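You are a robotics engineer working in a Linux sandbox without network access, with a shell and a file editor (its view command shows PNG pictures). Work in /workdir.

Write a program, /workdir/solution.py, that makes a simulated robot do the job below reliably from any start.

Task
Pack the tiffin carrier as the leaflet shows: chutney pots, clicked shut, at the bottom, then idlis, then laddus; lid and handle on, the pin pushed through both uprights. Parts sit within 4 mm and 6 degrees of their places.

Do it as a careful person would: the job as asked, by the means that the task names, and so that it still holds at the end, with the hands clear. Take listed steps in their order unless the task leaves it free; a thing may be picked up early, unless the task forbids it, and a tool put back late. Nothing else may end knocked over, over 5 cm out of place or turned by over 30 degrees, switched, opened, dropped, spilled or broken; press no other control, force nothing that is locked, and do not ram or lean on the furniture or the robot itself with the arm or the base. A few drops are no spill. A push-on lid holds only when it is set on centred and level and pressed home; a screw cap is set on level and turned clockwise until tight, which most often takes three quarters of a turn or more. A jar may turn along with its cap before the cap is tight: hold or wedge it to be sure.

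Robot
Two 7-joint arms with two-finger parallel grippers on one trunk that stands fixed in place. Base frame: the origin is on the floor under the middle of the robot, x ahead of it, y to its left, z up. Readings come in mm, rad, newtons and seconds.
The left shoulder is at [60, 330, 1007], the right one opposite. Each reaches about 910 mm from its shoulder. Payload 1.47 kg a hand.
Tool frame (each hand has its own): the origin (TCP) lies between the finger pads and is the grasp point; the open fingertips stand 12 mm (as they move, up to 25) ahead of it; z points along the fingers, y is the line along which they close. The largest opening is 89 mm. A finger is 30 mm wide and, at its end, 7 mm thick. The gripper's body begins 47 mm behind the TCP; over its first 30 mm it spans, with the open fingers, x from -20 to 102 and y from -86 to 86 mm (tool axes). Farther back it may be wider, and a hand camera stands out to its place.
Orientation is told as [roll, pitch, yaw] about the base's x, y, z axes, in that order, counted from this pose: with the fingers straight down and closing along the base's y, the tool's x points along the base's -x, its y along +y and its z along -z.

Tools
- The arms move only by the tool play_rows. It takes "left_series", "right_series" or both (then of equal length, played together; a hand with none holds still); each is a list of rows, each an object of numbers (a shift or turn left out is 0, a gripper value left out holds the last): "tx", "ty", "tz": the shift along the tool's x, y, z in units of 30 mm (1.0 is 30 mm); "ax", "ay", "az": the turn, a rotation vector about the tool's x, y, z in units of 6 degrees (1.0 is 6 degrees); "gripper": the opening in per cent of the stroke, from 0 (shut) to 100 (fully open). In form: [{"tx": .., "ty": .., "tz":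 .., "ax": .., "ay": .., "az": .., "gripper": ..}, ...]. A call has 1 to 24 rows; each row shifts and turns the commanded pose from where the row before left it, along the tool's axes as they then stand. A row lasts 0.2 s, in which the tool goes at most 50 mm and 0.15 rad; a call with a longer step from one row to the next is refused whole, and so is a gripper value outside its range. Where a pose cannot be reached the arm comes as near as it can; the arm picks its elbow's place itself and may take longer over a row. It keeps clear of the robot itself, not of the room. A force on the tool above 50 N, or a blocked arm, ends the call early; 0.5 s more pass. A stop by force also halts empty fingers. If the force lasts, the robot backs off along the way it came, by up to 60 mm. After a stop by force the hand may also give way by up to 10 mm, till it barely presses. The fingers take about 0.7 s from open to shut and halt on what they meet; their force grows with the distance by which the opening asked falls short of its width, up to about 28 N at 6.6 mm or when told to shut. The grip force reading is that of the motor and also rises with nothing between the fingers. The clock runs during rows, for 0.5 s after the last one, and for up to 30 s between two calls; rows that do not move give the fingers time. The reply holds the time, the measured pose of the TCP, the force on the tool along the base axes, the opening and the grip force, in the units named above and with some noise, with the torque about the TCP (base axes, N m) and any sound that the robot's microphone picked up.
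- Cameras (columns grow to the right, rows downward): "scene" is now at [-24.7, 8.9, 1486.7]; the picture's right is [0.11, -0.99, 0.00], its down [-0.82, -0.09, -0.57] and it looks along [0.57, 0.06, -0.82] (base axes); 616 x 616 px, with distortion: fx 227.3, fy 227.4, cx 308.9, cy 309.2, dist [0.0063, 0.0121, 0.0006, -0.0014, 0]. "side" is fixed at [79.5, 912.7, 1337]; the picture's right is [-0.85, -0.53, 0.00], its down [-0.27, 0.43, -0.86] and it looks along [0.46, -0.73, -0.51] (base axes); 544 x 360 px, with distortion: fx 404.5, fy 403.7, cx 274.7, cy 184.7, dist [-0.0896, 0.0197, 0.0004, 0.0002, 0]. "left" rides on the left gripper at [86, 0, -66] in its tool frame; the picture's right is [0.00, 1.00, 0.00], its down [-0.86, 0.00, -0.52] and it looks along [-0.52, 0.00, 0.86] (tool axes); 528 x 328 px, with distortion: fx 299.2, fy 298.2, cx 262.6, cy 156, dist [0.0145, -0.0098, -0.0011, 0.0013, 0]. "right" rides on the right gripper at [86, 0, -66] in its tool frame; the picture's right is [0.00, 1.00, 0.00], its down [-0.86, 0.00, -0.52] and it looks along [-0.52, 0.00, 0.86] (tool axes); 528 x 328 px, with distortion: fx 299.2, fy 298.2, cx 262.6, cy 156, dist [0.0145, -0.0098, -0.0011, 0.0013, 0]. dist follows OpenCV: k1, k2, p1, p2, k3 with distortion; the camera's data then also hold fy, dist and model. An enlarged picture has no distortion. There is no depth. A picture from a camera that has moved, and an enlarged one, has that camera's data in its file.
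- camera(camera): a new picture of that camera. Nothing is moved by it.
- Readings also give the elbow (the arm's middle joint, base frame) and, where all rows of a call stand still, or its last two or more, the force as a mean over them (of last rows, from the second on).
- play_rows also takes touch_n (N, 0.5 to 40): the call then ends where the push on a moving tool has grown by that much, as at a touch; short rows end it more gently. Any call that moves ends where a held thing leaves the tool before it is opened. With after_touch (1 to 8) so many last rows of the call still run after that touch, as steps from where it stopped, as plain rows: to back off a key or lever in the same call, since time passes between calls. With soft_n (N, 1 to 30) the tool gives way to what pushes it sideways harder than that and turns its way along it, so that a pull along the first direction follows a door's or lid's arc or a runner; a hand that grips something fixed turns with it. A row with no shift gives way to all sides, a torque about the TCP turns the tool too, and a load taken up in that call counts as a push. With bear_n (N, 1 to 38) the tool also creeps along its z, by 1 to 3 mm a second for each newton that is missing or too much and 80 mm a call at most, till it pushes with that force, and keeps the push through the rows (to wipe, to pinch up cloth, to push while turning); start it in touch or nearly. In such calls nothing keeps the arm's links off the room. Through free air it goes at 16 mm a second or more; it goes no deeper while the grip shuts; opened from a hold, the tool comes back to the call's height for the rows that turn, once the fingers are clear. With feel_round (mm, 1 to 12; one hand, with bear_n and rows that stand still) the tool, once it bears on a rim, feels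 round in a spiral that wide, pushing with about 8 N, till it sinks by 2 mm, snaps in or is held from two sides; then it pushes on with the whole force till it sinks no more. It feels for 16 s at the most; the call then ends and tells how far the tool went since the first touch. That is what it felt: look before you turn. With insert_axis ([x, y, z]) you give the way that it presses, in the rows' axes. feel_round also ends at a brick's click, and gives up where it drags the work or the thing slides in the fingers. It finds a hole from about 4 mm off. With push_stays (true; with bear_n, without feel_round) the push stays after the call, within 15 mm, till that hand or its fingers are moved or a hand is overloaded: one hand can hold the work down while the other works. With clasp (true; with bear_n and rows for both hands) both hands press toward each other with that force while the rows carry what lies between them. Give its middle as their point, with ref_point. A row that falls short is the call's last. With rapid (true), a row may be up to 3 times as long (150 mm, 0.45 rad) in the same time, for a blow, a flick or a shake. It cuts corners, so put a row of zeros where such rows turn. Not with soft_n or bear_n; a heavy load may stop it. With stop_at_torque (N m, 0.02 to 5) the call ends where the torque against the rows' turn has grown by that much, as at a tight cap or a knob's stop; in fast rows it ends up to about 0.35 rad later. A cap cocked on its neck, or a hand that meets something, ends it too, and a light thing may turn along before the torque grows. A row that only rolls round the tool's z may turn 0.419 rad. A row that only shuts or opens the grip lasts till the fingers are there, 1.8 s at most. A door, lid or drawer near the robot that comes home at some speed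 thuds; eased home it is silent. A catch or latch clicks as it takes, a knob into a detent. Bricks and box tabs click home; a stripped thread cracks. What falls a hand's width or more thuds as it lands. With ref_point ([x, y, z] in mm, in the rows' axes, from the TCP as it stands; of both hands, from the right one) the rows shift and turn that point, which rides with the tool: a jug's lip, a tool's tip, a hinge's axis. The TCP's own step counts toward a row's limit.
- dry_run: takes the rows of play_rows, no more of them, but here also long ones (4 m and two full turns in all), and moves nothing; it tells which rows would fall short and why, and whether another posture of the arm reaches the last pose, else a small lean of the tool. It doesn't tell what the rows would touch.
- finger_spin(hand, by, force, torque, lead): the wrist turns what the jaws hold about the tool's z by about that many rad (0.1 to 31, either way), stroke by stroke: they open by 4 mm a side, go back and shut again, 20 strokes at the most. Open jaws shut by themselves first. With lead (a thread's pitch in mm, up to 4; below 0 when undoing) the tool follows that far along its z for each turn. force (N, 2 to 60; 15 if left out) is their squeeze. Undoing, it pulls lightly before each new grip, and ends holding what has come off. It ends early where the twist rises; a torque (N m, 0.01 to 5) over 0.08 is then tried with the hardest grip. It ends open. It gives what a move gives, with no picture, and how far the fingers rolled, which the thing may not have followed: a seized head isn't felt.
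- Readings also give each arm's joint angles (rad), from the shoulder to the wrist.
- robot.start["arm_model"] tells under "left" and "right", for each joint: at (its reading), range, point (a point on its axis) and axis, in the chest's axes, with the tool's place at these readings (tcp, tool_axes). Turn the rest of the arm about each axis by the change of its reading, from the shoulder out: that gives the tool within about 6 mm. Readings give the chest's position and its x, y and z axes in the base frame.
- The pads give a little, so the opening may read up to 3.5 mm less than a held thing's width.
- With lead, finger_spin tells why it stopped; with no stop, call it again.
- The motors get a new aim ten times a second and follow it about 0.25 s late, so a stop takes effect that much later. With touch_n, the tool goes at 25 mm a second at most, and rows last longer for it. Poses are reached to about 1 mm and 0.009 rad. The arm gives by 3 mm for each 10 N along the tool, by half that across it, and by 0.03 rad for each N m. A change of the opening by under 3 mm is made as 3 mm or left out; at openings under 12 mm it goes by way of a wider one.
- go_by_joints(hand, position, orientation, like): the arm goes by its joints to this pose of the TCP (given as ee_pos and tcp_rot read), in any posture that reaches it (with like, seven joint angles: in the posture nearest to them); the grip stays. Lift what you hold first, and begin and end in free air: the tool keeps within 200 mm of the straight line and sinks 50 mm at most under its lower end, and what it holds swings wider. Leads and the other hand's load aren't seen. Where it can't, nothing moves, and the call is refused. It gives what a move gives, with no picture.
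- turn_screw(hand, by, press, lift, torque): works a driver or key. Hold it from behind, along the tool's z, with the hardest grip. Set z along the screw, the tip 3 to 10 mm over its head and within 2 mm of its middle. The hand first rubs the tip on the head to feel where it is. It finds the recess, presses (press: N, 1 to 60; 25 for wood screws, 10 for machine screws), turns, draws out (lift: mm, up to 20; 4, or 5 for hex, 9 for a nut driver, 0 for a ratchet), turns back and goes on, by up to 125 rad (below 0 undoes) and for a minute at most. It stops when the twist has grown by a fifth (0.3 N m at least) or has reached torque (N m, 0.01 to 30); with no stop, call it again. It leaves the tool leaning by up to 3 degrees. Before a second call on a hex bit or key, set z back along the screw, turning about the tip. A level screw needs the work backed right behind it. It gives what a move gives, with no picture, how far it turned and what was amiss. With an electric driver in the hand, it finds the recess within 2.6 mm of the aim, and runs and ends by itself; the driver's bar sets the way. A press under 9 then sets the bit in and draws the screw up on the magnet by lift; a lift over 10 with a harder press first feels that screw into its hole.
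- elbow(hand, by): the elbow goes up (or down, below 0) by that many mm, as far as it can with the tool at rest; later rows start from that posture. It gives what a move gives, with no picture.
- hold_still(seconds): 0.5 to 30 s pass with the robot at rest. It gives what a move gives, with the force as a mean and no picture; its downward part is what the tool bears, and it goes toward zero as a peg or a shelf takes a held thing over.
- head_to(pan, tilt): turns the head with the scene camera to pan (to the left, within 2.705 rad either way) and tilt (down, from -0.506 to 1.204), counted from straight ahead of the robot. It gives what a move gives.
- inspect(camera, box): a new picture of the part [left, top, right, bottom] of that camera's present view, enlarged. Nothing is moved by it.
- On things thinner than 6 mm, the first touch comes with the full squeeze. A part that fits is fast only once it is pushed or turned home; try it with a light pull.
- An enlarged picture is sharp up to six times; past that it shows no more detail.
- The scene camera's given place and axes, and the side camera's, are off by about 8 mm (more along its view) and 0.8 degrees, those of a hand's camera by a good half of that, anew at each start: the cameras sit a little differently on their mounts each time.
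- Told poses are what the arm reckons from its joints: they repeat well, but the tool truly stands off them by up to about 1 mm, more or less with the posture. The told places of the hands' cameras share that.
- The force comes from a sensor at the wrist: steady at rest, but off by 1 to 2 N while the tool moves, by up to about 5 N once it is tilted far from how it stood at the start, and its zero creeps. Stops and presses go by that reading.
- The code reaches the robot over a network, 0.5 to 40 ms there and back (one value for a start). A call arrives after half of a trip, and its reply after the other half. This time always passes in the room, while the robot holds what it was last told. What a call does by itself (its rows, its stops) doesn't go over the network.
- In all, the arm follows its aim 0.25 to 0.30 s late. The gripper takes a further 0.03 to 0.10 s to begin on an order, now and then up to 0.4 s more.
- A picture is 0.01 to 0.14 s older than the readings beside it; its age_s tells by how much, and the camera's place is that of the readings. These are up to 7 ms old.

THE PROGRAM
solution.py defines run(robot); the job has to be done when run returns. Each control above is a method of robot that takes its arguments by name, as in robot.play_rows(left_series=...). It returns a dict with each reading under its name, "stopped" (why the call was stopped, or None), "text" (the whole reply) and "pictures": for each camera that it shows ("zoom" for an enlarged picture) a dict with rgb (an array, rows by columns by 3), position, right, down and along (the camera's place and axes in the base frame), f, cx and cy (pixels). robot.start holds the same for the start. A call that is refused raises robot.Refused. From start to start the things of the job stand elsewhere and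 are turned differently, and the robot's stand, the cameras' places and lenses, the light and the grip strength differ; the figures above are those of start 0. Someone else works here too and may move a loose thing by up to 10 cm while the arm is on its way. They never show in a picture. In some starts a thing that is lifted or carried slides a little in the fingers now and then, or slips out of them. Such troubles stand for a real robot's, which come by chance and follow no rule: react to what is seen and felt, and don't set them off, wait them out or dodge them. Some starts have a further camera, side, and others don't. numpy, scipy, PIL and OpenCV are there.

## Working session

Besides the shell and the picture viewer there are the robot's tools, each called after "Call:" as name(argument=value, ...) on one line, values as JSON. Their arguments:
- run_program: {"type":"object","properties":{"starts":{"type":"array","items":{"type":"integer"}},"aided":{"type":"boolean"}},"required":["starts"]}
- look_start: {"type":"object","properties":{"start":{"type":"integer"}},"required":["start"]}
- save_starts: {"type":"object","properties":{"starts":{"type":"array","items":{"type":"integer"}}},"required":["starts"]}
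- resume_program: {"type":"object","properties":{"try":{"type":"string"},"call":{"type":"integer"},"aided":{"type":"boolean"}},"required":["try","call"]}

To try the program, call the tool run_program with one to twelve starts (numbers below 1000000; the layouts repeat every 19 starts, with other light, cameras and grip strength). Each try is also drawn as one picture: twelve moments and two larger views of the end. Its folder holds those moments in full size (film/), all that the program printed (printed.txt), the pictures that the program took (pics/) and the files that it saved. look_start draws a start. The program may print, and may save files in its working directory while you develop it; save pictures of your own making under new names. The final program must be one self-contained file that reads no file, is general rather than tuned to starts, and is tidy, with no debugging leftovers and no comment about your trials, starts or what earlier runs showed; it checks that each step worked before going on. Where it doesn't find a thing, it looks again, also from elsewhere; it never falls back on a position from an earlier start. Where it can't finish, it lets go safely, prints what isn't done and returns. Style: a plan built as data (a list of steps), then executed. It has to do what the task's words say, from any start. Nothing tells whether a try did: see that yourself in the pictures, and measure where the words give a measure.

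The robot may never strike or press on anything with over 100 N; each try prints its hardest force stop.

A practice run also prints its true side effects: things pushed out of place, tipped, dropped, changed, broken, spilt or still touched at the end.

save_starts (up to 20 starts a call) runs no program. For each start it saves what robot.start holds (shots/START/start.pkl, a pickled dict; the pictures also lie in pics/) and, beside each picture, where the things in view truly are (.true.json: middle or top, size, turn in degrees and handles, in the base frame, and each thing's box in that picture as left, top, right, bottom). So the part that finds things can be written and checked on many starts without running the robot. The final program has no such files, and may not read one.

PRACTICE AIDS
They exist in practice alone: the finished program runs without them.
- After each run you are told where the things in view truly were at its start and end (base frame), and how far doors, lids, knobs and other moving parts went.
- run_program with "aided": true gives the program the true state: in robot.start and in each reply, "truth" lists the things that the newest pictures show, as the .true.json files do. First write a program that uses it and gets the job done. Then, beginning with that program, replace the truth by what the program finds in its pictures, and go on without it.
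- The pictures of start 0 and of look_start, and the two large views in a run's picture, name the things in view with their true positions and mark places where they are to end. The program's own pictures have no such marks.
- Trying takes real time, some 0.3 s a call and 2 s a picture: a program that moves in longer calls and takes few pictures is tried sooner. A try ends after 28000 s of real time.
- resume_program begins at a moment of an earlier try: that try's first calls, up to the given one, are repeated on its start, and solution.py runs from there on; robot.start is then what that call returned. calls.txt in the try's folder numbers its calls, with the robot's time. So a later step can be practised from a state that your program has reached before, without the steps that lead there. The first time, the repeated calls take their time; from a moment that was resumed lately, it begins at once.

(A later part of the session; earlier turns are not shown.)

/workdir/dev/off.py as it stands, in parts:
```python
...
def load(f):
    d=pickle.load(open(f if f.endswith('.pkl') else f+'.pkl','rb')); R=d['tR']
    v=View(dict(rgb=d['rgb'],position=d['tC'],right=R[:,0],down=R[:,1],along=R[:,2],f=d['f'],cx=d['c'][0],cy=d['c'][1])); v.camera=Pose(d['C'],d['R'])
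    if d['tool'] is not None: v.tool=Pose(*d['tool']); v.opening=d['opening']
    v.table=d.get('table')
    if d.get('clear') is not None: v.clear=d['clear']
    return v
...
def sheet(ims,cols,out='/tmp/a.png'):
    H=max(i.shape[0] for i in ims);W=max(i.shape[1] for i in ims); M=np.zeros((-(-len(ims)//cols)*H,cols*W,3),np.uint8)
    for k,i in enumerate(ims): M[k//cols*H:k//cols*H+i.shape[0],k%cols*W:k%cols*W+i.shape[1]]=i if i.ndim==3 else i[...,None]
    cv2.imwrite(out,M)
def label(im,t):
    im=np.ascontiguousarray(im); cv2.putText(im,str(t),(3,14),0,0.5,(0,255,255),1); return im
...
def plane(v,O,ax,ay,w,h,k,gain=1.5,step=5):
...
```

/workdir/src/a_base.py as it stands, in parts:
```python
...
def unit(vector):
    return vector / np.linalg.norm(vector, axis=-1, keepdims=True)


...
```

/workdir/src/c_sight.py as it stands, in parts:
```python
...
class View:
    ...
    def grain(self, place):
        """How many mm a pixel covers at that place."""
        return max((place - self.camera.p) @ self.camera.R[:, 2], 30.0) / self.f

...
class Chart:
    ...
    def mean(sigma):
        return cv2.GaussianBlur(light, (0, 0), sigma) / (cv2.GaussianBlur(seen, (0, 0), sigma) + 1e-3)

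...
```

View /tmp/a.png

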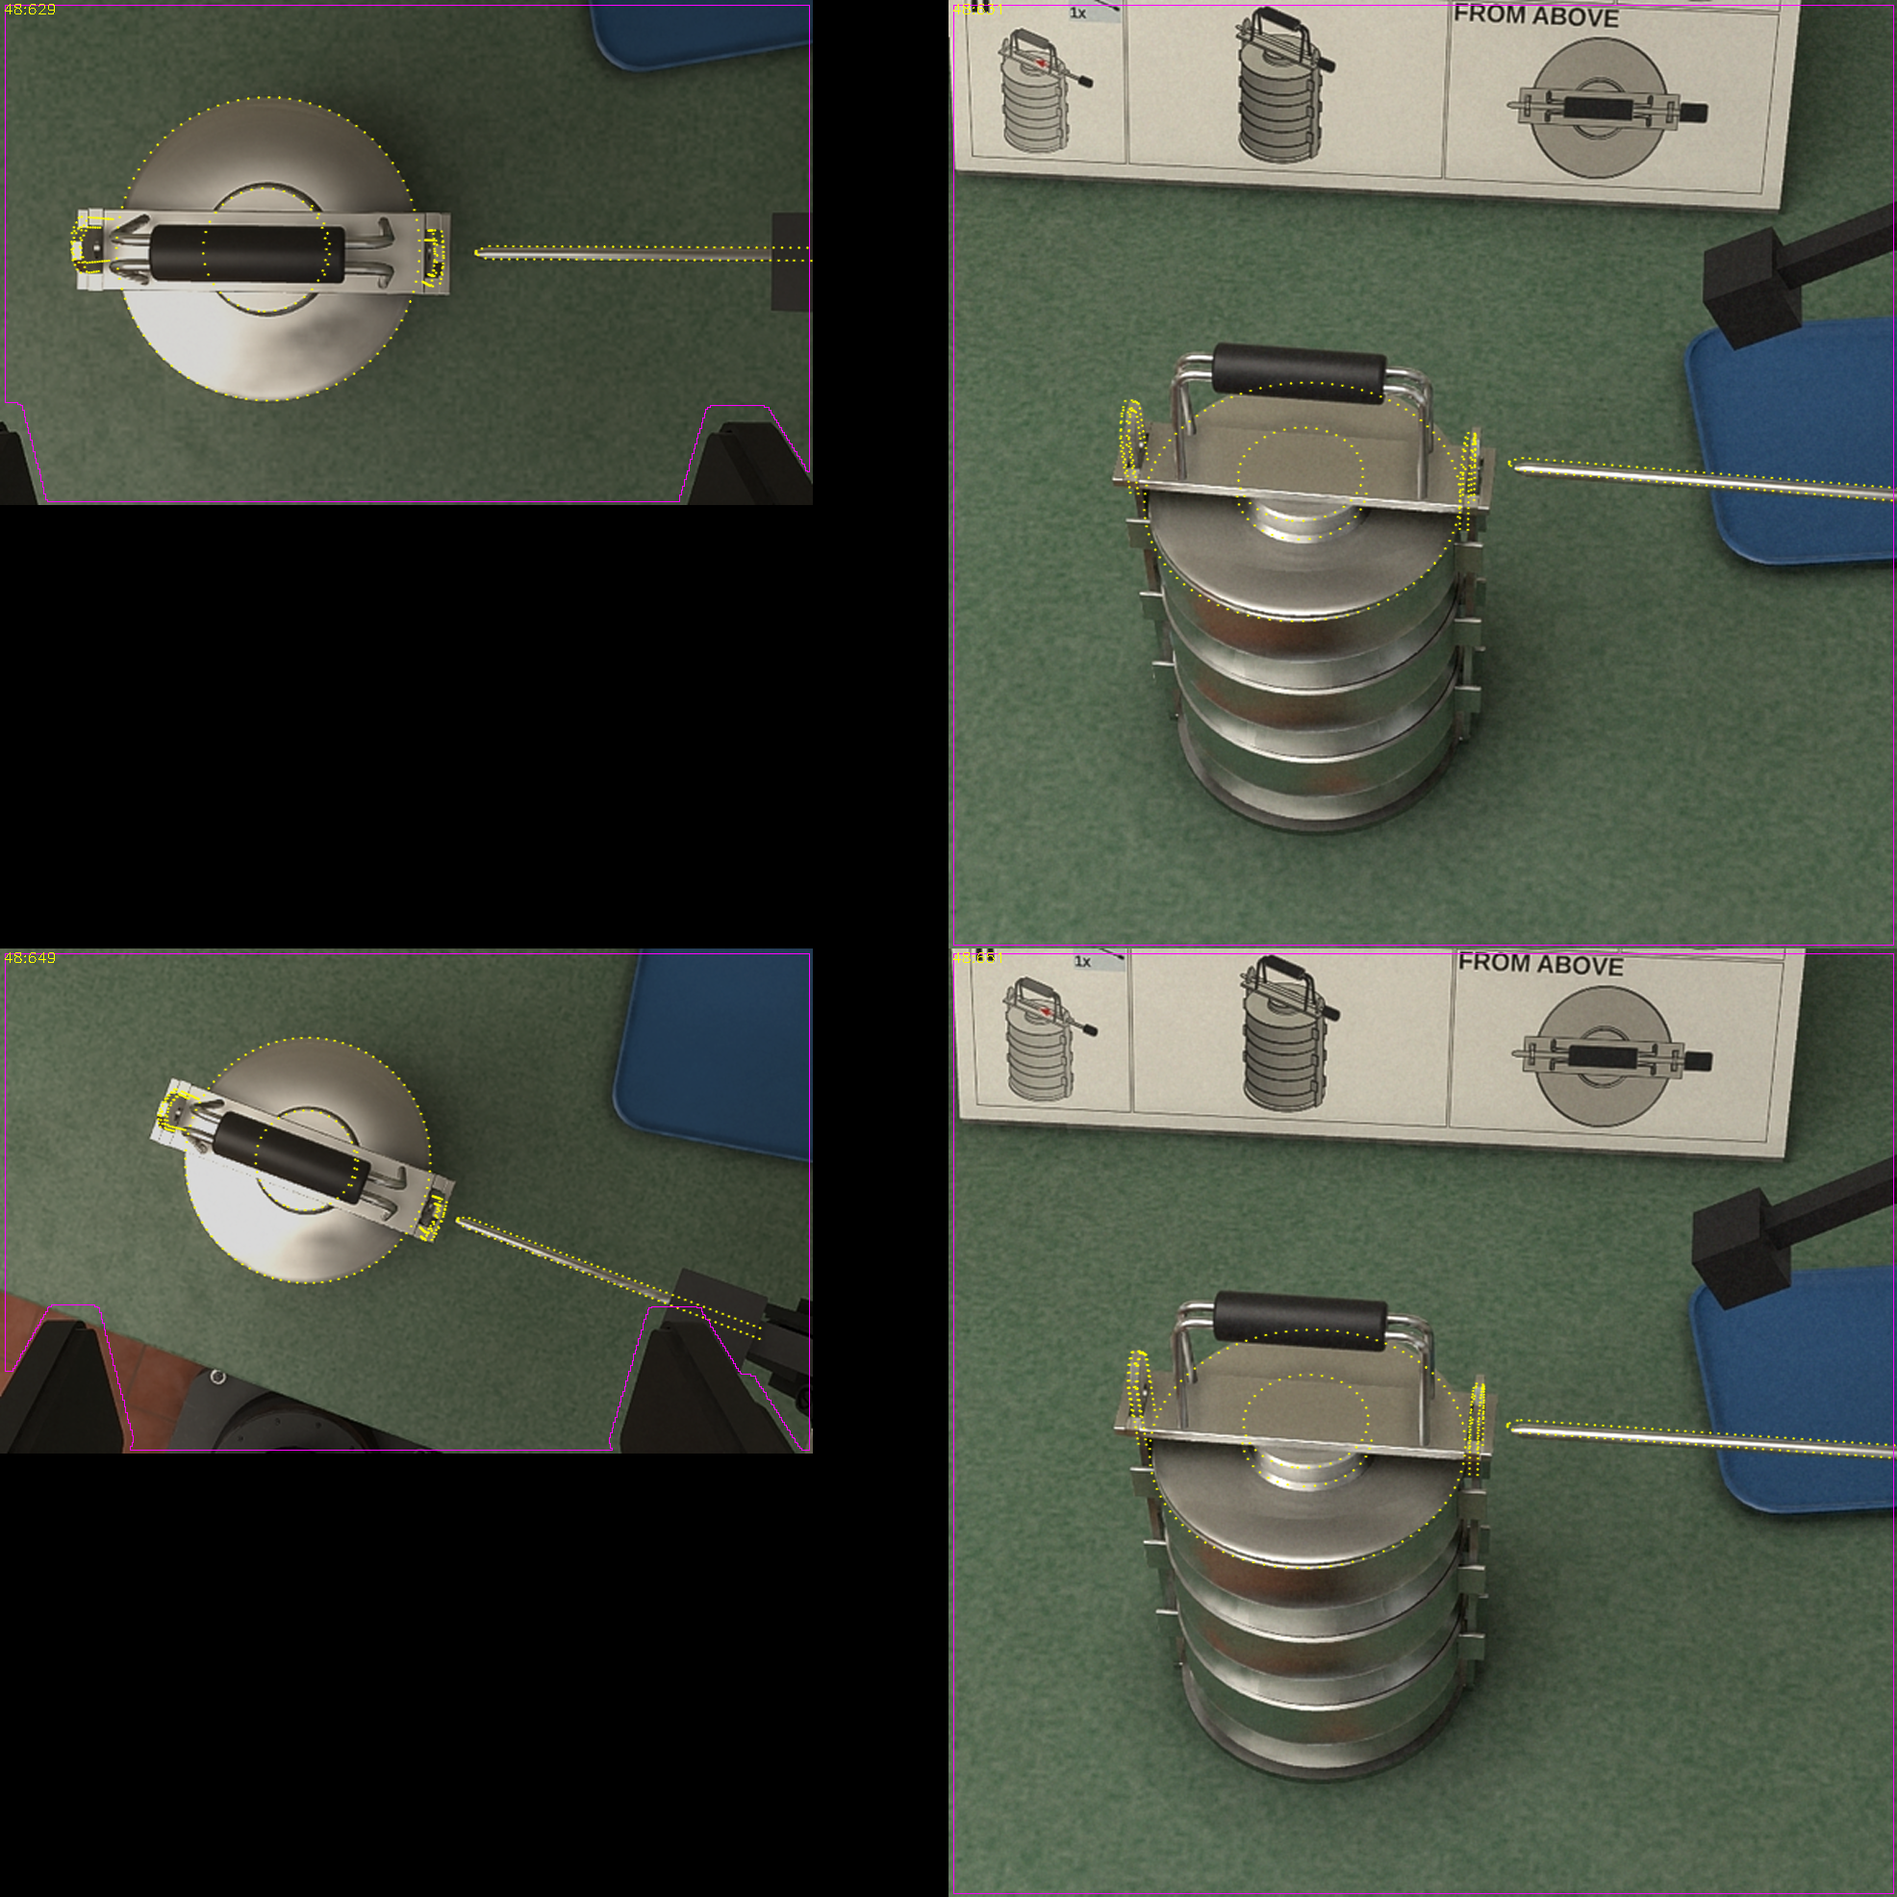

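```bash
cd /workdir; cat > /tmp/s1.py <<'P'
exec(open('/workdir/dev/off.py').read())
import re
np.set_printoptions(precision=1,suppress=True,linewidth=200)
ims=[]
for run in ('039_start40','040_start47','040_start48','040_start50','040_start51'):
    fs=[f for f in sorted(glob.glob(f'/workdir/runs/{run}/v/*.pkl'))[-32:] if any(k[0]=='shaft_outline' for k in pickle.load(open(f,'rb'))['fits'])][:2]
    for f in fs:
        v=load(f); d=pickle.load(open(f,'rb')); P=[p for k,p in d['fits'].items() if k[0]=='shaft_outline'][0]
        tip=P[P[:,1].argmax()]; far=P[P[:,1]<tip[1]-100].mean(0); near=P[abs(P[:,1]-tip[1]+10)<5].mean(0); ax=unit(near-far); ay=unit(np.cross(ax,v.camera.p-near))
        ims.append(label(plane(v,near,ax,ay,(-45,45),(-10,10),10,min(2.5,200/np.percentile(v.rgb,97)),100),run[-2:]+f[-7:-4]+' %.2f'%v.grain(tip)))
        ims[-1][[77,123],::6]=(0,0,255)
sheet(ims,2)
P
python3 /tmp/s1.py
```

```text
(no output)
```

View /tmp/a.png

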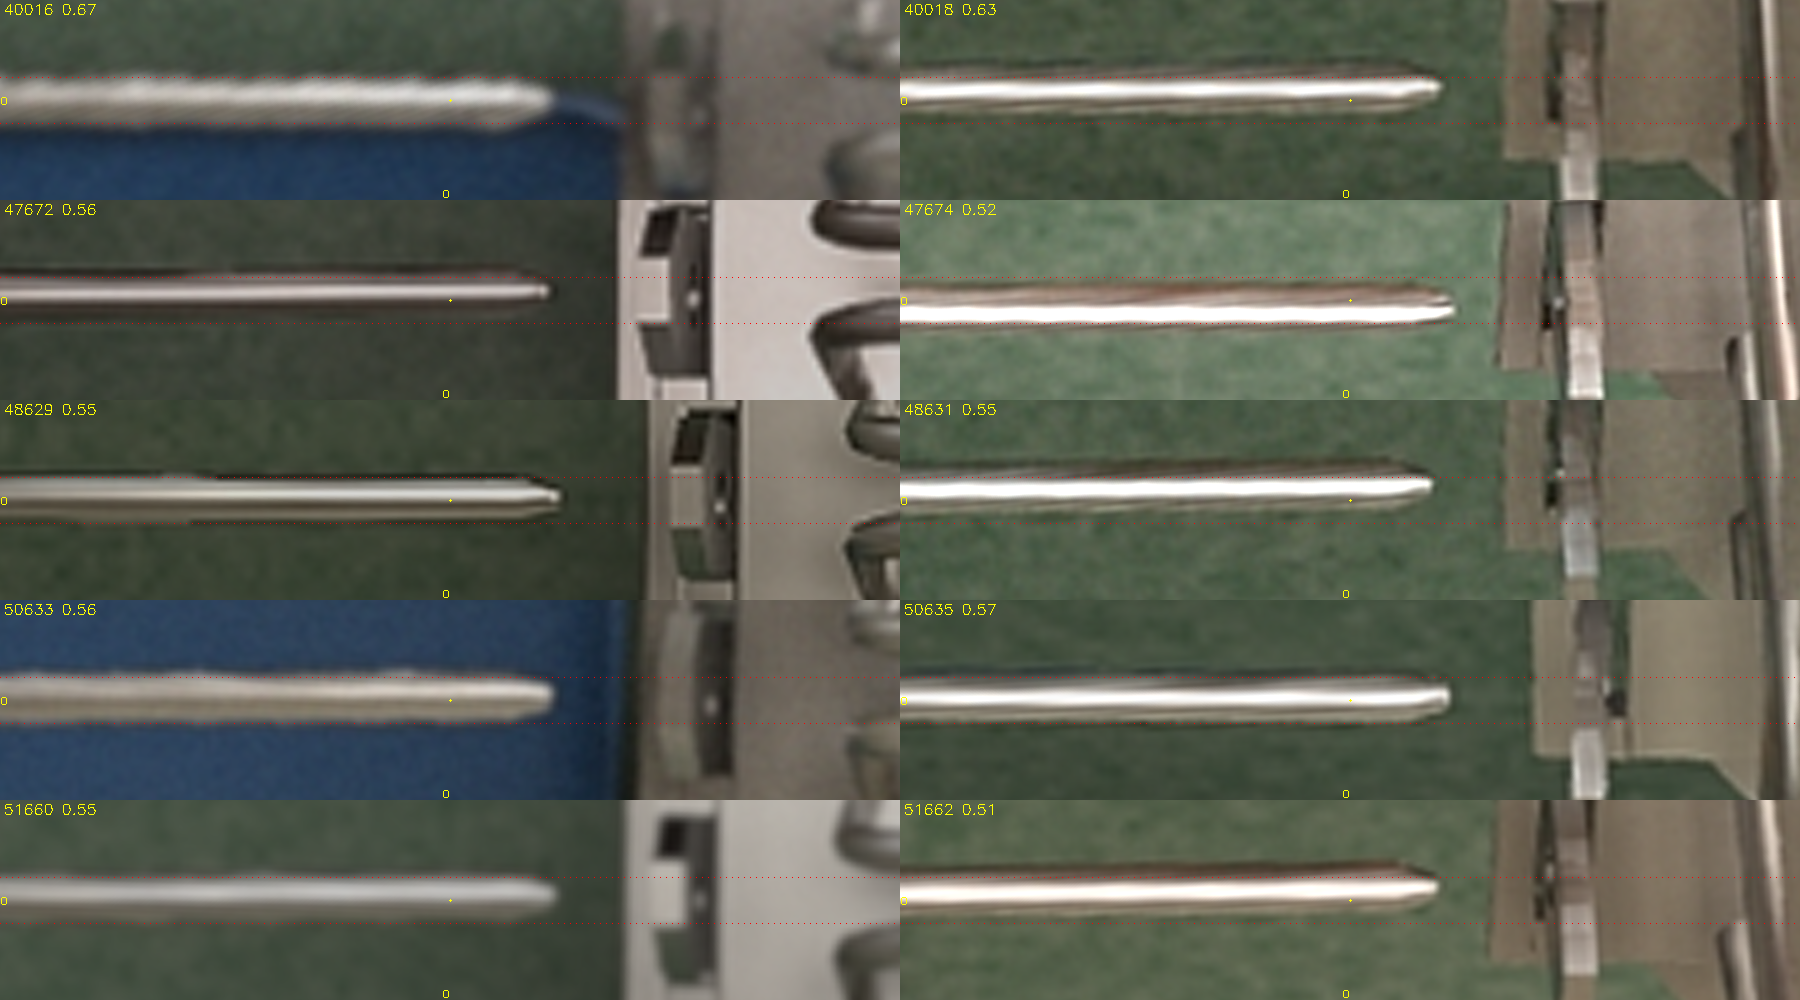

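```bash
cd /workdir; wc -l src/*.py; cat src/a_base.py
```

```text
   361 src/a_base.py
   269 src/b_shapes.py
   336 src/c_sight.py
   160 src/d_scan.py
   227 src/e_world.py
   198 src/f_plan.py
   575 src/g_job.py
  2126 total
"""Packs a tiffin carrier as its leaflet shows.

The head camera surveys the table, the hand cameras (calibrated on the table's speckle) measure
each part, and a list of steps is carried out, each checked by sight and by touch.
Units are mm, degrees and newtons, in the robot's base frame unless something else is said.
"""
import collections
import contextlib
import copy
import functools
import itertools
from dataclasses import dataclass, field

import cv2
import numpy as np
from scipy.optimize import least_squares
from scipy.spatial.transform import Rotation


class Trouble(Exception):
    """A step did not go as it should."""


FAULTS = (Trouble, ValueError, IndexError, cv2.error)       # the others arise where a picture shows too little


# ---------------------------------------------------------------- geometry

UP = np.array([0.0, 0.0, 1.0])
FINGERS_DOWN = np.diag([-1.0, 1.0, -1.0])


def wrap(angle, period=360.0):
    return (angle + period / 2) % period - period / 2


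def heading(angle):
    return np.array([np.cos(np.radians(angle)), np.sin(np.radians(angle)), 0.0])


def bearing(vector):
    return np.degrees(np.arctan2(vector[1], vector[0]))


def unit(vector):
    return vector / np.linalg.norm(vector, axis=-1, keepdims=True)


def apart(a, b):
    """Distance between two places as seen from above."""
    return float(np.hypot(a[0] - b[0], a[1] - b[1]))


def turned(yaw=0.0, pitch=0.0, roll=0.0):
    return Rotation.from_euler("xyz", [roll, pitch, yaw], degrees=True).as_matrix()


@dataclass
class Pose:
    """A place p and axes R (columns). `a * b` chains poses, `a(points)` carries points over."""
    p: np.ndarray
    R: np.ndarray = field(default_factory=lambda: np.eye(3))

    def __post_init__(self):
        self.p = np.array(self.p, float)

    def __mul__(self, other):
        return Pose(self.p + self.R @ other.p, self.R @ other.R)

    def __call__(self, points):
        return self.p + np.asarray(points, float) @ self.R.T

    def inverse(self):
        back = np.linalg.inv(self.R)
        return Pose(-back @ self.p, back)

    def shifted(self, by):
        return Pose(self.p + by, self.R)

    def raised(self, by):
        return self.shifted(by * UP)

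    def toward(self, other, share):
        turn = Rotation.from_matrix(self.R.T @ other.R).as_rotvec()
        return Pose(self.p + share * (other.p - self.p), self.R @ Rotation.from_rotvec(share * turn).as_matrix())

    def angle_to(self, other):
        return np.degrees(Rotation.from_matrix(self.R.T @ other.R).magnitude())

    @property
    def yaw(self):
        return bearing(self.R[:, 0])

    @property
    def tilt(self):
        return np.degrees(np.arccos(min(1.0, abs(self.R[2, 2]))))


def standing(place, yaw=0.0):
    """Pose of a thing that stands upright."""
    return Pose(place, turned(yaw))


def tool_pose(place, yaw, lean=0.0, roll=0.0):
    """Fingers down and turned by yaw; a positive lean lifts the hand camera."""
    return Pose(place, turned(yaw, lean, roll) @ FINGERS_DOWN)


def tool_angles(pose):
    """Yaw, lean and roll of a tool pose."""
    return Rotation.from_matrix(pose.R @ FINGERS_DOWN).as_euler("xyz", degrees=True)[::-1]


# ---------------------------------------------------------------- the hand and the arm

STROKE = 88.9
GAZE = np.array([-0.517, 0.0, 0.856]) / np.hypot(0.517, 0.856)
LENS = Pose([86.25, 0.0, -65.5], np.column_stack([[0, 1, 0], np.cross(GAZE, [0, 1, 0]), GAZE]))   # in the tool frame
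UPPER_ARM, FOREARM, FOREARM_CRANK = 297.7, 351.2, 12.75
WRIST_BACK, WRIST_SIDE, WRIST_BULGE = 247.0, 76.0, 115.0


def tip_ahead(opening):
    """How far the fingertips stand ahead of the TCP; the fingers swing on 55 mm links."""
    return np.sqrt(55.0 ** 2 - (opening / 2 - 9.0) ** 2) - 30.0


def viewpoint(target, distance, yaw, lean):
    """The tool pose whose camera looks at target from that distance."""
    pose = tool_pose(target, yaw, lean)
    return pose.shifted(-pose.R @ LENS([0, 0, distance]))


def per_cent(opening):
    return float(np.clip(100.0 * opening / STROKE, 0, 100))


def gently(rows):
    """The shares of a way at which its rows end, with shorter rows at the start and at the end."""
    count = max(1, int(np.ceil(rows)))
    steps = np.ones(count) if count < 2 else np.array([0.4, 0.8] + [1.0] * (count - 2) + [0.8, 0.4])
    return np.cumsum(steps) / steps.sum()


class Arm:
    """One arm: what it can reach, and its moves."""

    def __init__(self, robot, readings, side):
        self.robot, self.readings, self.side = robot, readings, side
        model = robot.start["arm_model"][side]
        chest = Pose(readings["chest position"], np.array(readings["chest axes"]).T)
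        self.joints = list(zip(model["at"], chest(model["point"]), unit(np.array(model["axis"]) @ chest.R.T)))
        self.shoulder = chest(model["point"][1])
        self.sense = np.sign(model["axis"][6][2])
        self.aim = self.pose

    def reading(self, name):
        return np.array(self.readings[f"{self.side}_{name}"], float)

    @property
    def pose(self):
        roll, pitch, yaw = np.degrees(self.reading("tcp_rot"))
        return tool_pose(self.reading("ee_pos"), yaw, pitch, roll)

    @property
    def width(self):
        return float(self.reading("width"))

    @property
    def squeeze(self):
        return float(self.reading("gripper_force"))

    def twist(self, pose):
        """The tool's yaw counted from the middle of the last joint's range."""
        return wrap(tool_angles(pose)[0] - bearing(pose.p - self.shoulder) - 180.0)

    def slack(self, pose):
        """How easily the arm reaches a pose with its elbow up: below 0 it does not."""
        z = pose.R[:, 2]
        hub = pose.p - WRIST_BACK * z - self.shoulder
        out = unit(hub * [1, 1, 0])
        ahead = unit(out - (out @ z) * z)
        wrist = hub - WRIST_SIDE * ahead
        span = np.linalg.norm(wrist)
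        stretch = UPPER_ARM + FOREARM - span - 8.0
        fold = span - 175.0
        if min(stretch, fold) < 0:
            return min(stretch, fold)
        corner = np.arccos((span ** 2 + FOREARM ** 2 - UPPER_ARM ** 2) / (2 * span * FOREARM))
        slope = np.arcsin(wrist[2] / span) - corner - np.radians(FOREARM_CRANK)
        forearm = np.cos(slope) * out + np.sin(slope) * UP
        bend = np.degrees(np.arctan2(forearm @ ahead, forearm @ z))
        skew = np.degrees(np.arctan2(forearm @ np.cross(z, ahead), abs(forearm @ ahead) + 0.2))
        last = np.degrees(np.arctan2(pose.R[:, 0] @ np.cross(z, ahead), pose.R[:, 0] @ ahead))
        return min(stretch, fold, 2 * (bend - 8.0), 2 * (45.0 - abs(skew)),
                   2 * (158.0 - abs(last) - 0.5 * abs(skew)))

    def within_reach(self, pose):
        """The pose, drawn toward the shoulder as far as the arm's length demands."""
        inward = unit((self.shoulder - pose.p) * [1, 1, 0])
        drawn = (pose.shifted(by * inward) for by in range(0, 120, 3))
        return next((nearer for nearer in drawn if self.slack(nearer) > 2.0), pose)

    def swung(self, pose, axis, angle):
        """The pose, turned about an axis through the shoulder."""
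        turn = Rotation.from_rotvec(angle * axis, degrees=True).as_matrix()
        return Pose(self.shoulder, turn) * pose.shifted(-self.shoulder)

    def between(self, start, goal, speed, twist):
        """Rows along the straight way, gentle at both ends, that turn the last joint by that twist."""
        first, last = tool_angles(start), tool_angles(goal)
        swing = wrap(bearing(goal.p - self.shoulder) - bearing(start.p - self.shoulder))
        change = np.array([twist + swing, last[1] - first[1], last[2] - first[2]])
        rows = max(np.linalg.norm(goal.p - start.p) / (0.2 * speed), np.linalg.norm(change) / min(7.5, speed / 18.0))
        return [tool_pose(start.p + s * (goal.p - start.p), *(first + s * change)) for s in gently(rows)]

    def route(self, *goals, speed=200.0):
        """Rows that lead from goal to goal in straight lines."""
        joint = self.sense * np.degrees(self.reading("joint angles")[6])
        rows, twist = [self.aim], joint + wrap(self.twist(self.aim) - joint)
        for goal in goals:
            change = self.twist(goal) - twist
            change = wrap(change) if abs(wrap(change)) < 15.0 else change
            rows += self.between(rows[-1], goal, speed, change)
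            twist += change
        return rows[1:]

    def call(self, control, **arguments):
        try:
            reply = getattr(self.robot, control)(**arguments)
        except self.robot.Refused as refusal:
            raise Trouble(f"{control} was refused: {refusal}") from refusal
        self.readings.update(reply)
        return reply

    def play(self, rows, **options):
        return self.call("play_rows", **{f"{self.side}_series": rows}, **options)

    def follow(self, poses, opening=None, **options):
        """Goes through the poses, one a row. Returns why it stopped early, or None."""
        while poses:
            batch, rows = poses[:24], []
            for before, after in zip([self.aim] + batch, batch):
                step = before.inverse() * after
                turn = Rotation.from_matrix(step.R).as_rotvec(degrees=True)
                values = map(float, [*(step.p / 30.0), *(turn / 6.0)])
                rows.append(dict(zip(("tx", "ty", "tz", "ax", "ay", "az"), values)))
            if opening is not None:
                rows[0]["gripper"], opening = per_cent(opening), None
            stopped = self.play(rows, **options)["stopped"]
            goal, now = batch[-1], self.pose
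            off, askew = np.linalg.norm(now.p - goal.p), now.angle_to(goal)
            self.aim = now if stopped or off > 2.0 or askew > 1.0 else goal.toward(now, 0.3)
            if stopped and "left the tool" in stopped and self.squeeze > 0.7 and self.width > 2.0:
                poses = poses[1 + int(np.argmin([np.linalg.norm(p.p - now.p) + 5 * p.angle_to(now) for p in batch])):]
            elif stopped or off > 8.0 or askew > 3.0:
                return stopped or "the arm fell short"
            else:
                poses = poses[24:]
        return None

    def drive(self, poses, opening=None):
        """A move that is expected to meet nothing."""
        stopped = self.follow(poses, opening)
        if stopped:
            raise Trouble(f"the {self.side} hand was stopped on its way: {stopped}")

    def go(self, *goals, speed=200.0, opening=None):
        self.drive(self.route(*goals, speed=speed), opening)

    def roam(self, *goals, opening=None):
        """Goes from goal to goal, by a way that is drawn toward the shoulder where the arm is too short for it."""
        stops = [goal for before, goal in zip([self.aim, *goals], goals)
                 if np.linalg.norm(goal.p - before.p) > 1.0 or goal.angle_to(before) > 1.0]
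        if stops or opening is not None:
            self.drive([self.within_reach(row) for row in self.route(*stops)[:-1]] + [goals[-1]], opening)

    def settle(self, goal):
        """Goes to a pose nearby, as exactly as the arm can."""
        for _ in range(2):
            if np.linalg.norm(self.aim.p - goal.p) > 0.6 or self.aim.angle_to(goal) > 0.3:
                self.go(goal, speed=60.0)

    def feel(self, goal, force=4.0, beyond=0.0, via=()):
        """Goes to a pose, and that far beyond it, till it touches. Returns how far short of it it stayed."""
        stretch = goal.p - [self.aim, *via][-1].p
        way = unit(stretch)
        near = goal.shifted(-way * min(5.0, 0.8 * np.linalg.norm(stretch)))
        last = [near.shifted(s * (goal.p + beyond * way - near.p)) for s in np.linspace(0, 1, 4 + int(beyond / 1.5))[1:]]
        stopped = self.follow(self.route(*via, near, speed=60.0) + last, touch_n=force)
        if stopped and "as much as was asked" not in stopped:
            raise Trouble(f"the {self.side} hand was stopped: {stopped}")
        return float((goal.p - self.pose.p) @ way)

    def strain(self, by, rows=2):
        """Shifts the commanded pose of a tool that bears on something. Returns the reply's text."""
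        step = self.aim.R.T @ by / (30.0 * rows)
        return self.play([dict(zip(("tx", "ty", "tz"), map(float, step)))] * rows + [{}] * 2)["text"]

    def press(self, limit):
        """Bears straight down till something snaps, with about that force at most. Returns whether it snapped."""
        start, free = self.pose.p[2], self.reading("force")
        downward = 0.5 * unit((self.shoulder - self.pose.p) * [1, 1, 0]) - UP      # a pushing arm spreads outward
        strained, force, snapped = np.zeros(3), np.zeros(3), False
        while not snapped and force[2] < limit and start - self.pose.p[2] < 4.5 and strained[2] > -35.0:
            step = (5.0 if force[2] < 9.0 else 2.0) * downward + 0.5 * force * [1, 1, 0]
            snapped = "snap" in self.strain(step)
            strained, force = strained + step, self.reading("force") - free
        snapped |= "snap" in self.strain(-strained - max(start - self.pose.p[2] - 1.0, 0.0) * UP, 5)
        self.aim = self.pose
        return snapped

    def swing_up(self, height):
        """Lifts the whole arm about its shoulder, and a little outward, till the tool is that high."""
        rows = [self.aim]
        while rows[-1].p[2] < height:
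            across = unit(np.cross(rows[-1].p - self.shoulder, UP))
            outward = np.sign(self.shoulder[1]) * (len(rows) < 5) * UP
            rows.append(self.swung(rows[-1], across + outward, 1.5))
        self.drive(rows[1:])

    def swivel(self, angles):
        """How far the elbow stands inward of the upright plane through the arm (mm), at these joint angles.

        Also returns the change of the angles that moves it inward by 1 mm and leaves the tool at rest.
        """
        link, lines = Pose([0, 0, 0]), []
        for angle, (at, point, axis) in zip(angles, self.joints):
            lines.append((link(point), link.R @ axis))
            turn = Rotation.from_rotvec(axis * (angle - at)).as_matrix()
            link = link * Pose(point - turn @ point, turn)
        points, axes = np.moveaxis(lines, 1, 0)
        inward = np.sign(self.shoulder[1]) * unit(np.cross(points[4] - self.shoulder, UP))
        idle = np.linalg.svd(np.vstack([np.cross(points, axes).T / 500.0, axes.T]))[2][-1]
        rate = idle[:3] @ np.cross(axes[:3], points[3] - points[:3]) @ inward
        return (points[3] - self.shoulder) @ inward, idle / rate

    def tuck(self, least=-80.0):
        """Swings the elbow back where it stands less than that far inward, or much too far."""
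        if least < self.swivel(self.reading("joint angles"))[0] < 110.0:
            return
        self.go(self.within_reach(self.aim.raised(25.0)))
        angles = self.reading("joint angles")
        for _ in range(16):
            inward, change = self.swivel(angles)
            step = (max(least, -30.0) + 30.0 - inward) * change
            angles = angles + step / max(1.0, np.abs(step).max() / 0.05)
        with contextlib.suppress(Trouble):
            self.call("go_by_joints", hand=self.side, position=self.reading("ee_pos").tolist(),
                      orientation=self.reading("tcp_rot").tolist(), like=angles.tolist())
        self.aim = self.pose

    def grip(self, opening, wait=0):
        self.play([{"gripper": per_cent(opening)}] + [{}] * wait)

    def rest(self):
        """Lets the arm come to rest. Returns the mean force on the tool."""
        self.call("hold_still", seconds=0.5)
        return self.reading("force")
```

```bash
cd /workdir; cat src/e_world.py
```

```text
# ---------------------------------------------------------------- the cameras and what they have seen

TABLE_HEIGHT = 740.0                           # a first guess; the calibration measures it
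HEAD_TURN = {"pan": 0.1, "tilt": 0.95}
TABLE_STRIPS = [block([230, y0, TABLE_HEIGHT], [930, y1, TABLE_HEIGHT], 400) for y0, y1 in ((-660, -160), (-220, 300), (240, 760))]
CALIBRATION_LOOKS = ((380, 60, 0), (370, 60, 20), (370, 180, 20), (390, 180, 0), (370, 300, 20), (380, 300, 0))
MARGINS = {"frame": 2.0, "tin": 0.1, "leaflet": 8.0, "wall": 8.0}            # that the hand keeps from these things
INWARD = {"pot": 2.0, "cap": 3.0, "idli": 3.0}                   # off the tin's wall, while passing its rim


class Eyes:
    """Takes enlarged pictures, and knows how each camera sits and how it shows the table."""

    def __init__(self, robot):
        self.robot, self.lenses = robot, dict(robot.start["pictures"])
        self.mounting, self.tint, self.head = {}, {}, None

    def take(self, camera, box=None, **corrections):
        rows, columns = self.lenses[camera]["rgb"].shape[:2]
        box = [0, 0, columns, rows] if box is None else [int(round(side)) for side in box]
        picture = self.robot.inspect(camera=camera, box=box)["pictures"]["zoom"]
        return View({**picture, **corrections}, self.mounting.get(camera), self.tint.get(camera))

    def box_round(self, camera, where, points):
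        """The part of a camera's view that just holds the points, with the camera at that pose."""
        lens = self.lenses[camera]
        size = np.array(lens["rgb"].shape[1::-1], float)
        local = (where * self.mounting.get(camera, Pose([0, 0, 0]))).inverse()(points)
        spots = np.array([lens["cx"], lens["cy"]]) + lens["f"] * local[:, :2] / np.maximum(local[:, 2:], 1.0)
        low, high = np.clip(spots.min(0), 0, size), np.clip(spots.max(0), 0, size)
        half = size * np.clip(((high - low) / size).max(), 1 / 6, 1.0) / 2
        middle = np.clip((low + high) / 2, half, size - half)
        return [*(middle - half), *(middle + half)]

    def by_head(self, points):
        """The head camera's picture of the points."""
        if self.head is None:
            self.robot.head_to(**HEAD_TURN)
            self.robot.hold_still(seconds=1.0)
            self.head = self.take("scene").told
        return self.take("scene", self.box_round("scene", self.head, points))

    def by_hand(self, arm, points=None, box=None):
        """A hand camera's picture of the points, or of a box of its view, with the fingers left out."""
        arm.rest()                             # a picture is a little older than the readings beside it
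        part = box if points is None else self.box_round(arm.side, arm.pose * LENS, points)
        view = self.take(arm.side, part, position=arm.pose(LENS.p))
        view.tool, view.opening = view.told * LENS.inverse(), arm.width
        if box is None:
            view.hide([view.tool(block(*corners, 100)) for corners in finger_boxes(arm.width)], 0.5)
        return view

    def learn_tint(self, camera, views):
        self.tint[camera] = table_colour([view.rgb for view in views])
        for view in views:
            view.table = self.tint[camera]

    def calibrate(self, arm, target):
        """Calibrates an arm's camera over a spot of the table. Returns the views and the table's height."""
        views, fingers = [], None
        for distance, yaw, lean in CALIBRATION_LOOKS[::1 if arm.twist(arm.pose) < 0 else -1]:
            arm.go(viewpoint(target, distance, yaw, lean), opening=60.0)
            views.append(self.by_hand(arm, box=[44, 0, 484, 273]))
            fingers = fingers or self.by_hand(arm, box=[114, 140, 414, 328])
            arm.tuck()
        self.learn_tint(arm.side, views)
        self.mounting[arm.side], height = calibrate_hand(views, fingers, target)
        return views, height


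def surround(clouds, margin):
    """The points of these clouds, spread out by a margin."""
    return np.vstack([cloud + margin * heading(angle) for cloud in clouds for angle in range(0, 360, 60)])


def solids_of(things):
    return [solid for thing in things for solid in thing.solids]


class World:
    """The table and the things on it."""

    def __init__(self, top):
        self.top, self.things = top, []
        self.wall = Thing("wall", standing([600, top[:, 1].min() + 5.0, self.z]))

    @property
    def z(self):
        return self.top[0, 2]

    def loose(self, kind):
        return [thing for thing in self.things if thing.kind == kind and not thing.packed]

    def packed(self, *kinds):
        return [thing for thing in self.things if thing.packed and (not kinds or thing.kind in kinds)]

    @property
    def frame(self):
        return self.packed("frame")[0]

    @property
    def tier(self):
        """The uppermost of the frame, the tins in it and the lid."""
        return max(self.packed("frame", "tin", "lid"), key=lambda thing: thing.pose.p[2])

    @property
    def contents(self):
        """What is to be seen in the uppermost tin."""
        covered = [self.pot_at(cap.pose) for cap in self.packed("cap")]
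        return [thing for thing in self.packed(*SMALL) if thing.pose.p[2] > self.tier.pose.p[2] and thing not in covered]

    @property
    def missing(self):
        """How many of each kind are not accounted for."""
        return {kind: sign.count - sum(thing.kind == kind for thing in self.things) for kind, sign in SIGNS.items()}

    @property
    def skyline(self):
        return self.z + (FRAME_HEIGHT + 34.0 if self.packed("handle") else FRAME_HEIGHT)

    def from_wall(self, place):
        return place[1] - self.wall.pose.p[1]

    def obstacles(self, place, but=None):
        """The things round a place, the nearest first: the points of each, and the margin to keep from them."""
        found = []
        for thing in [*self.things, self.wall]:
            cloud = np.vstack(thing.solids)
            cloud = cloud[np.linalg.norm((cloud - place)[:, :2], axis=1) < 100.0 + 1.2 * (cloud[:, 2] - place[2])]
            if len(cloud) and thing is not but:
                found.append((cloud, MARGINS.get(thing.kind, 0.0)))
        return sorted(found, key=lambda entry: np.linalg.norm(entry[0] - place - 40.0 * UP, axis=1).min())

    def room_chart(self, but):
        """A chart of how far each spot of the table lies from its edge and from all things but these."""
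        chart = Chart(self.top.min(0) - 10, self.top.max(0) + 10, 2.0)
        free = cv2.fillConvexPoly(np.zeros(chart.shape, np.uint8), np.int32((self.top[:, :2] - chart.low) / 2.0), 1)
        for thing in self.things:
            if thing not in but:
                cv2.fillConvexPoly(free, np.int32(np.round((thing.footprint - chart.low) / 2.0)), 0)
        room = 2.0 * cv2.distanceTransform(free, cv2.DIST_L2, 5)
        return lambda places: sample(room, (np.asarray(places)[..., :2] - chart.low) / 2.0)

    # ---- places in the carrier

    def seat(self, step):
        """Where a step's thing belongs. A tin has some play in the frame, and what lies in it shares that."""
        share = 0.5 if step.kind in FOOD else 1.0 if step.kind in SMALL else 0.0
        play = (self.tier.pose.p - self.frame.pose.p) * [1, 1, 0]
        return self.frame.pose.shifted(share * play) * step.spot

    def inward(self, kind, place):
        return INWARD.get(kind, 0.0) * heading(bearing(self.tier.pose.p - place.p))

    def pot_at(self, place):
        return min(self.packed("pot"), key=lambda pot: apart(pot.pose.p, place.p))

    def room_for_cap(self, pot):
        """The spot near a pot's middle at which a cap best clears its neighbours and the tin's wall."""
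        def away(thing):
            return np.linalg.norm((spots - thing.pose.p)[:, :2], axis=1)

        spots = pot.pose.p + square(3.0, 0.15)
        gaps = [away(other) - 2 * CAP_RADIUS for other in self.packed("pot") if other is not pot]
        gaps = np.array([TIN_INNER - CAP_RADIUS - away(self.tier), *gaps])
        return spots[np.argmin(0.3 * away(pot) ** 2 + np.sum(np.minimum(gaps - 1.0, 0) ** 2, 0)), :2]

    # ---- measuring

    def note(self, thing, pose):
        """Notes where a thing is; a shut pot goes with its cap."""
        if thing.kind == "cap" and thing.packed and (pot := self.pot_at(thing.pose)).shut:
            pot.pose = standing([*pose.p[:2], pot.pose.p[2]])
        thing.pose = pose

    def find(self, view, thing, reach=8.0, turn=6.0):
        """Measures a thing near where it was, or, with no reach, anywhere in its tin. Returns whether it was seen."""
        pose = thing.pose if reach else Pose([*self.tier.pose.p[:2], thing.pose.p[2]], thing.pose.R)
        if thing.packed and thing.kind in SMALL:
            limit = apart(pose.p, view.camera.p) + 10.0 if reach else np.inf
            view = view.without(solids_of(other for other in self.contents if other is not thing
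                                          and other.pose.p[2] > pose.p[2] - 2 and apart(other.pose.p, view.camera.p) < limit), 0.5)
            view.confine(self.tier.pose(circle(TIN_INNER - 1.0, TIN_HEIGHT)))
        pose, sureness = locate([view], thing.kind, pose, reach or 36.0, turn)
        seen = sureness > max(0.3, 0.6 * SIGNS[thing.kind].sure)
        if seen:
            self.note(thing, pose)
        return seen

    def move_carrier(self, thing, pose):
        """Notes that a packed thing is now at that pose, and all others with it."""
        change = standing(pose.p, pose.yaw) * standing(thing.pose.p, thing.pose.yaw).inverse()
        for other in self.packed():
            other.pose = change * other.pose

    def measure_carrier(self, views, reach=6.0, turn=4.0):
        """Measures the carrier by its uppermost tier and its uprights. Returns whether it was there."""
        tier, frame = self.tier, self.frame
        views = [view.without(solids_of(self.packed("handle", "pin")), 0.5) for view in views]
        outline = {"frame": disc_outline, "tin": rim_outline, "lid": lid_outline}[tier.kind]
        pose, support, share = centre(views, outline, tier.pose, reach)
        if support < (0.3 if reach < 20.0 else 0.4) or share * len(views) < 0.15:
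            return False
        self.move_carrier(tier, pose)
        above = FRAME_FLOOR if tier is frame else pose.p[2] - self.z + (TIN_HEIGHT if tier.kind == "tin" else 6.0)
        outline, pose = functools.partial(upright_outline, above=above), frame.pose
        tops = [pose(block([x, -7, 174], [x, 7, FRAME_HEIGHT])) for x in (-UPRIGHT, UPRIGHT)]
        shows_turn = tier is frame or all(best_view(views, top).shows(top).mean() > 0.4 for top in tops)
        if shows_turn:
            pose = search(best_view(views, np.vstack(tops)), outline, spun(pose, turn, 1.0))
        play = 0.01 if tier is frame else 1.0
        pose, support, share = fit(views, outline, pose, (play, play, 0, 0, 0, 3.0 if shows_turn else 0.01), reach=2.0)
        if support > 0.3 and share * len(views) > 0.25:
            self.move_carrier(frame, Pose(frame.pose.p, pose.R))
            frame.pose = pose
        return True

    def take_in(self, views):
        """Adds the missing things that the views show."""
        for view in views:
            view.hide(solids_of(self.packed() + self.loose("leaflet")), 2.0)
        for thing in scan(views, self.top, self.missing, self.things):
            thing.packed = thing.kind == "frame"
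            self.things.append(thing)
        for tray, kind in itertools.product(self.loose("tray"), FOOD):
            for food in self.loose(kind):
                food.pose = Pose([*food.pose.p[:2], self.z + TRAY_FLOOR * (tray.gap_to(food.pose.p) < 0)], tray.pose.R)
```

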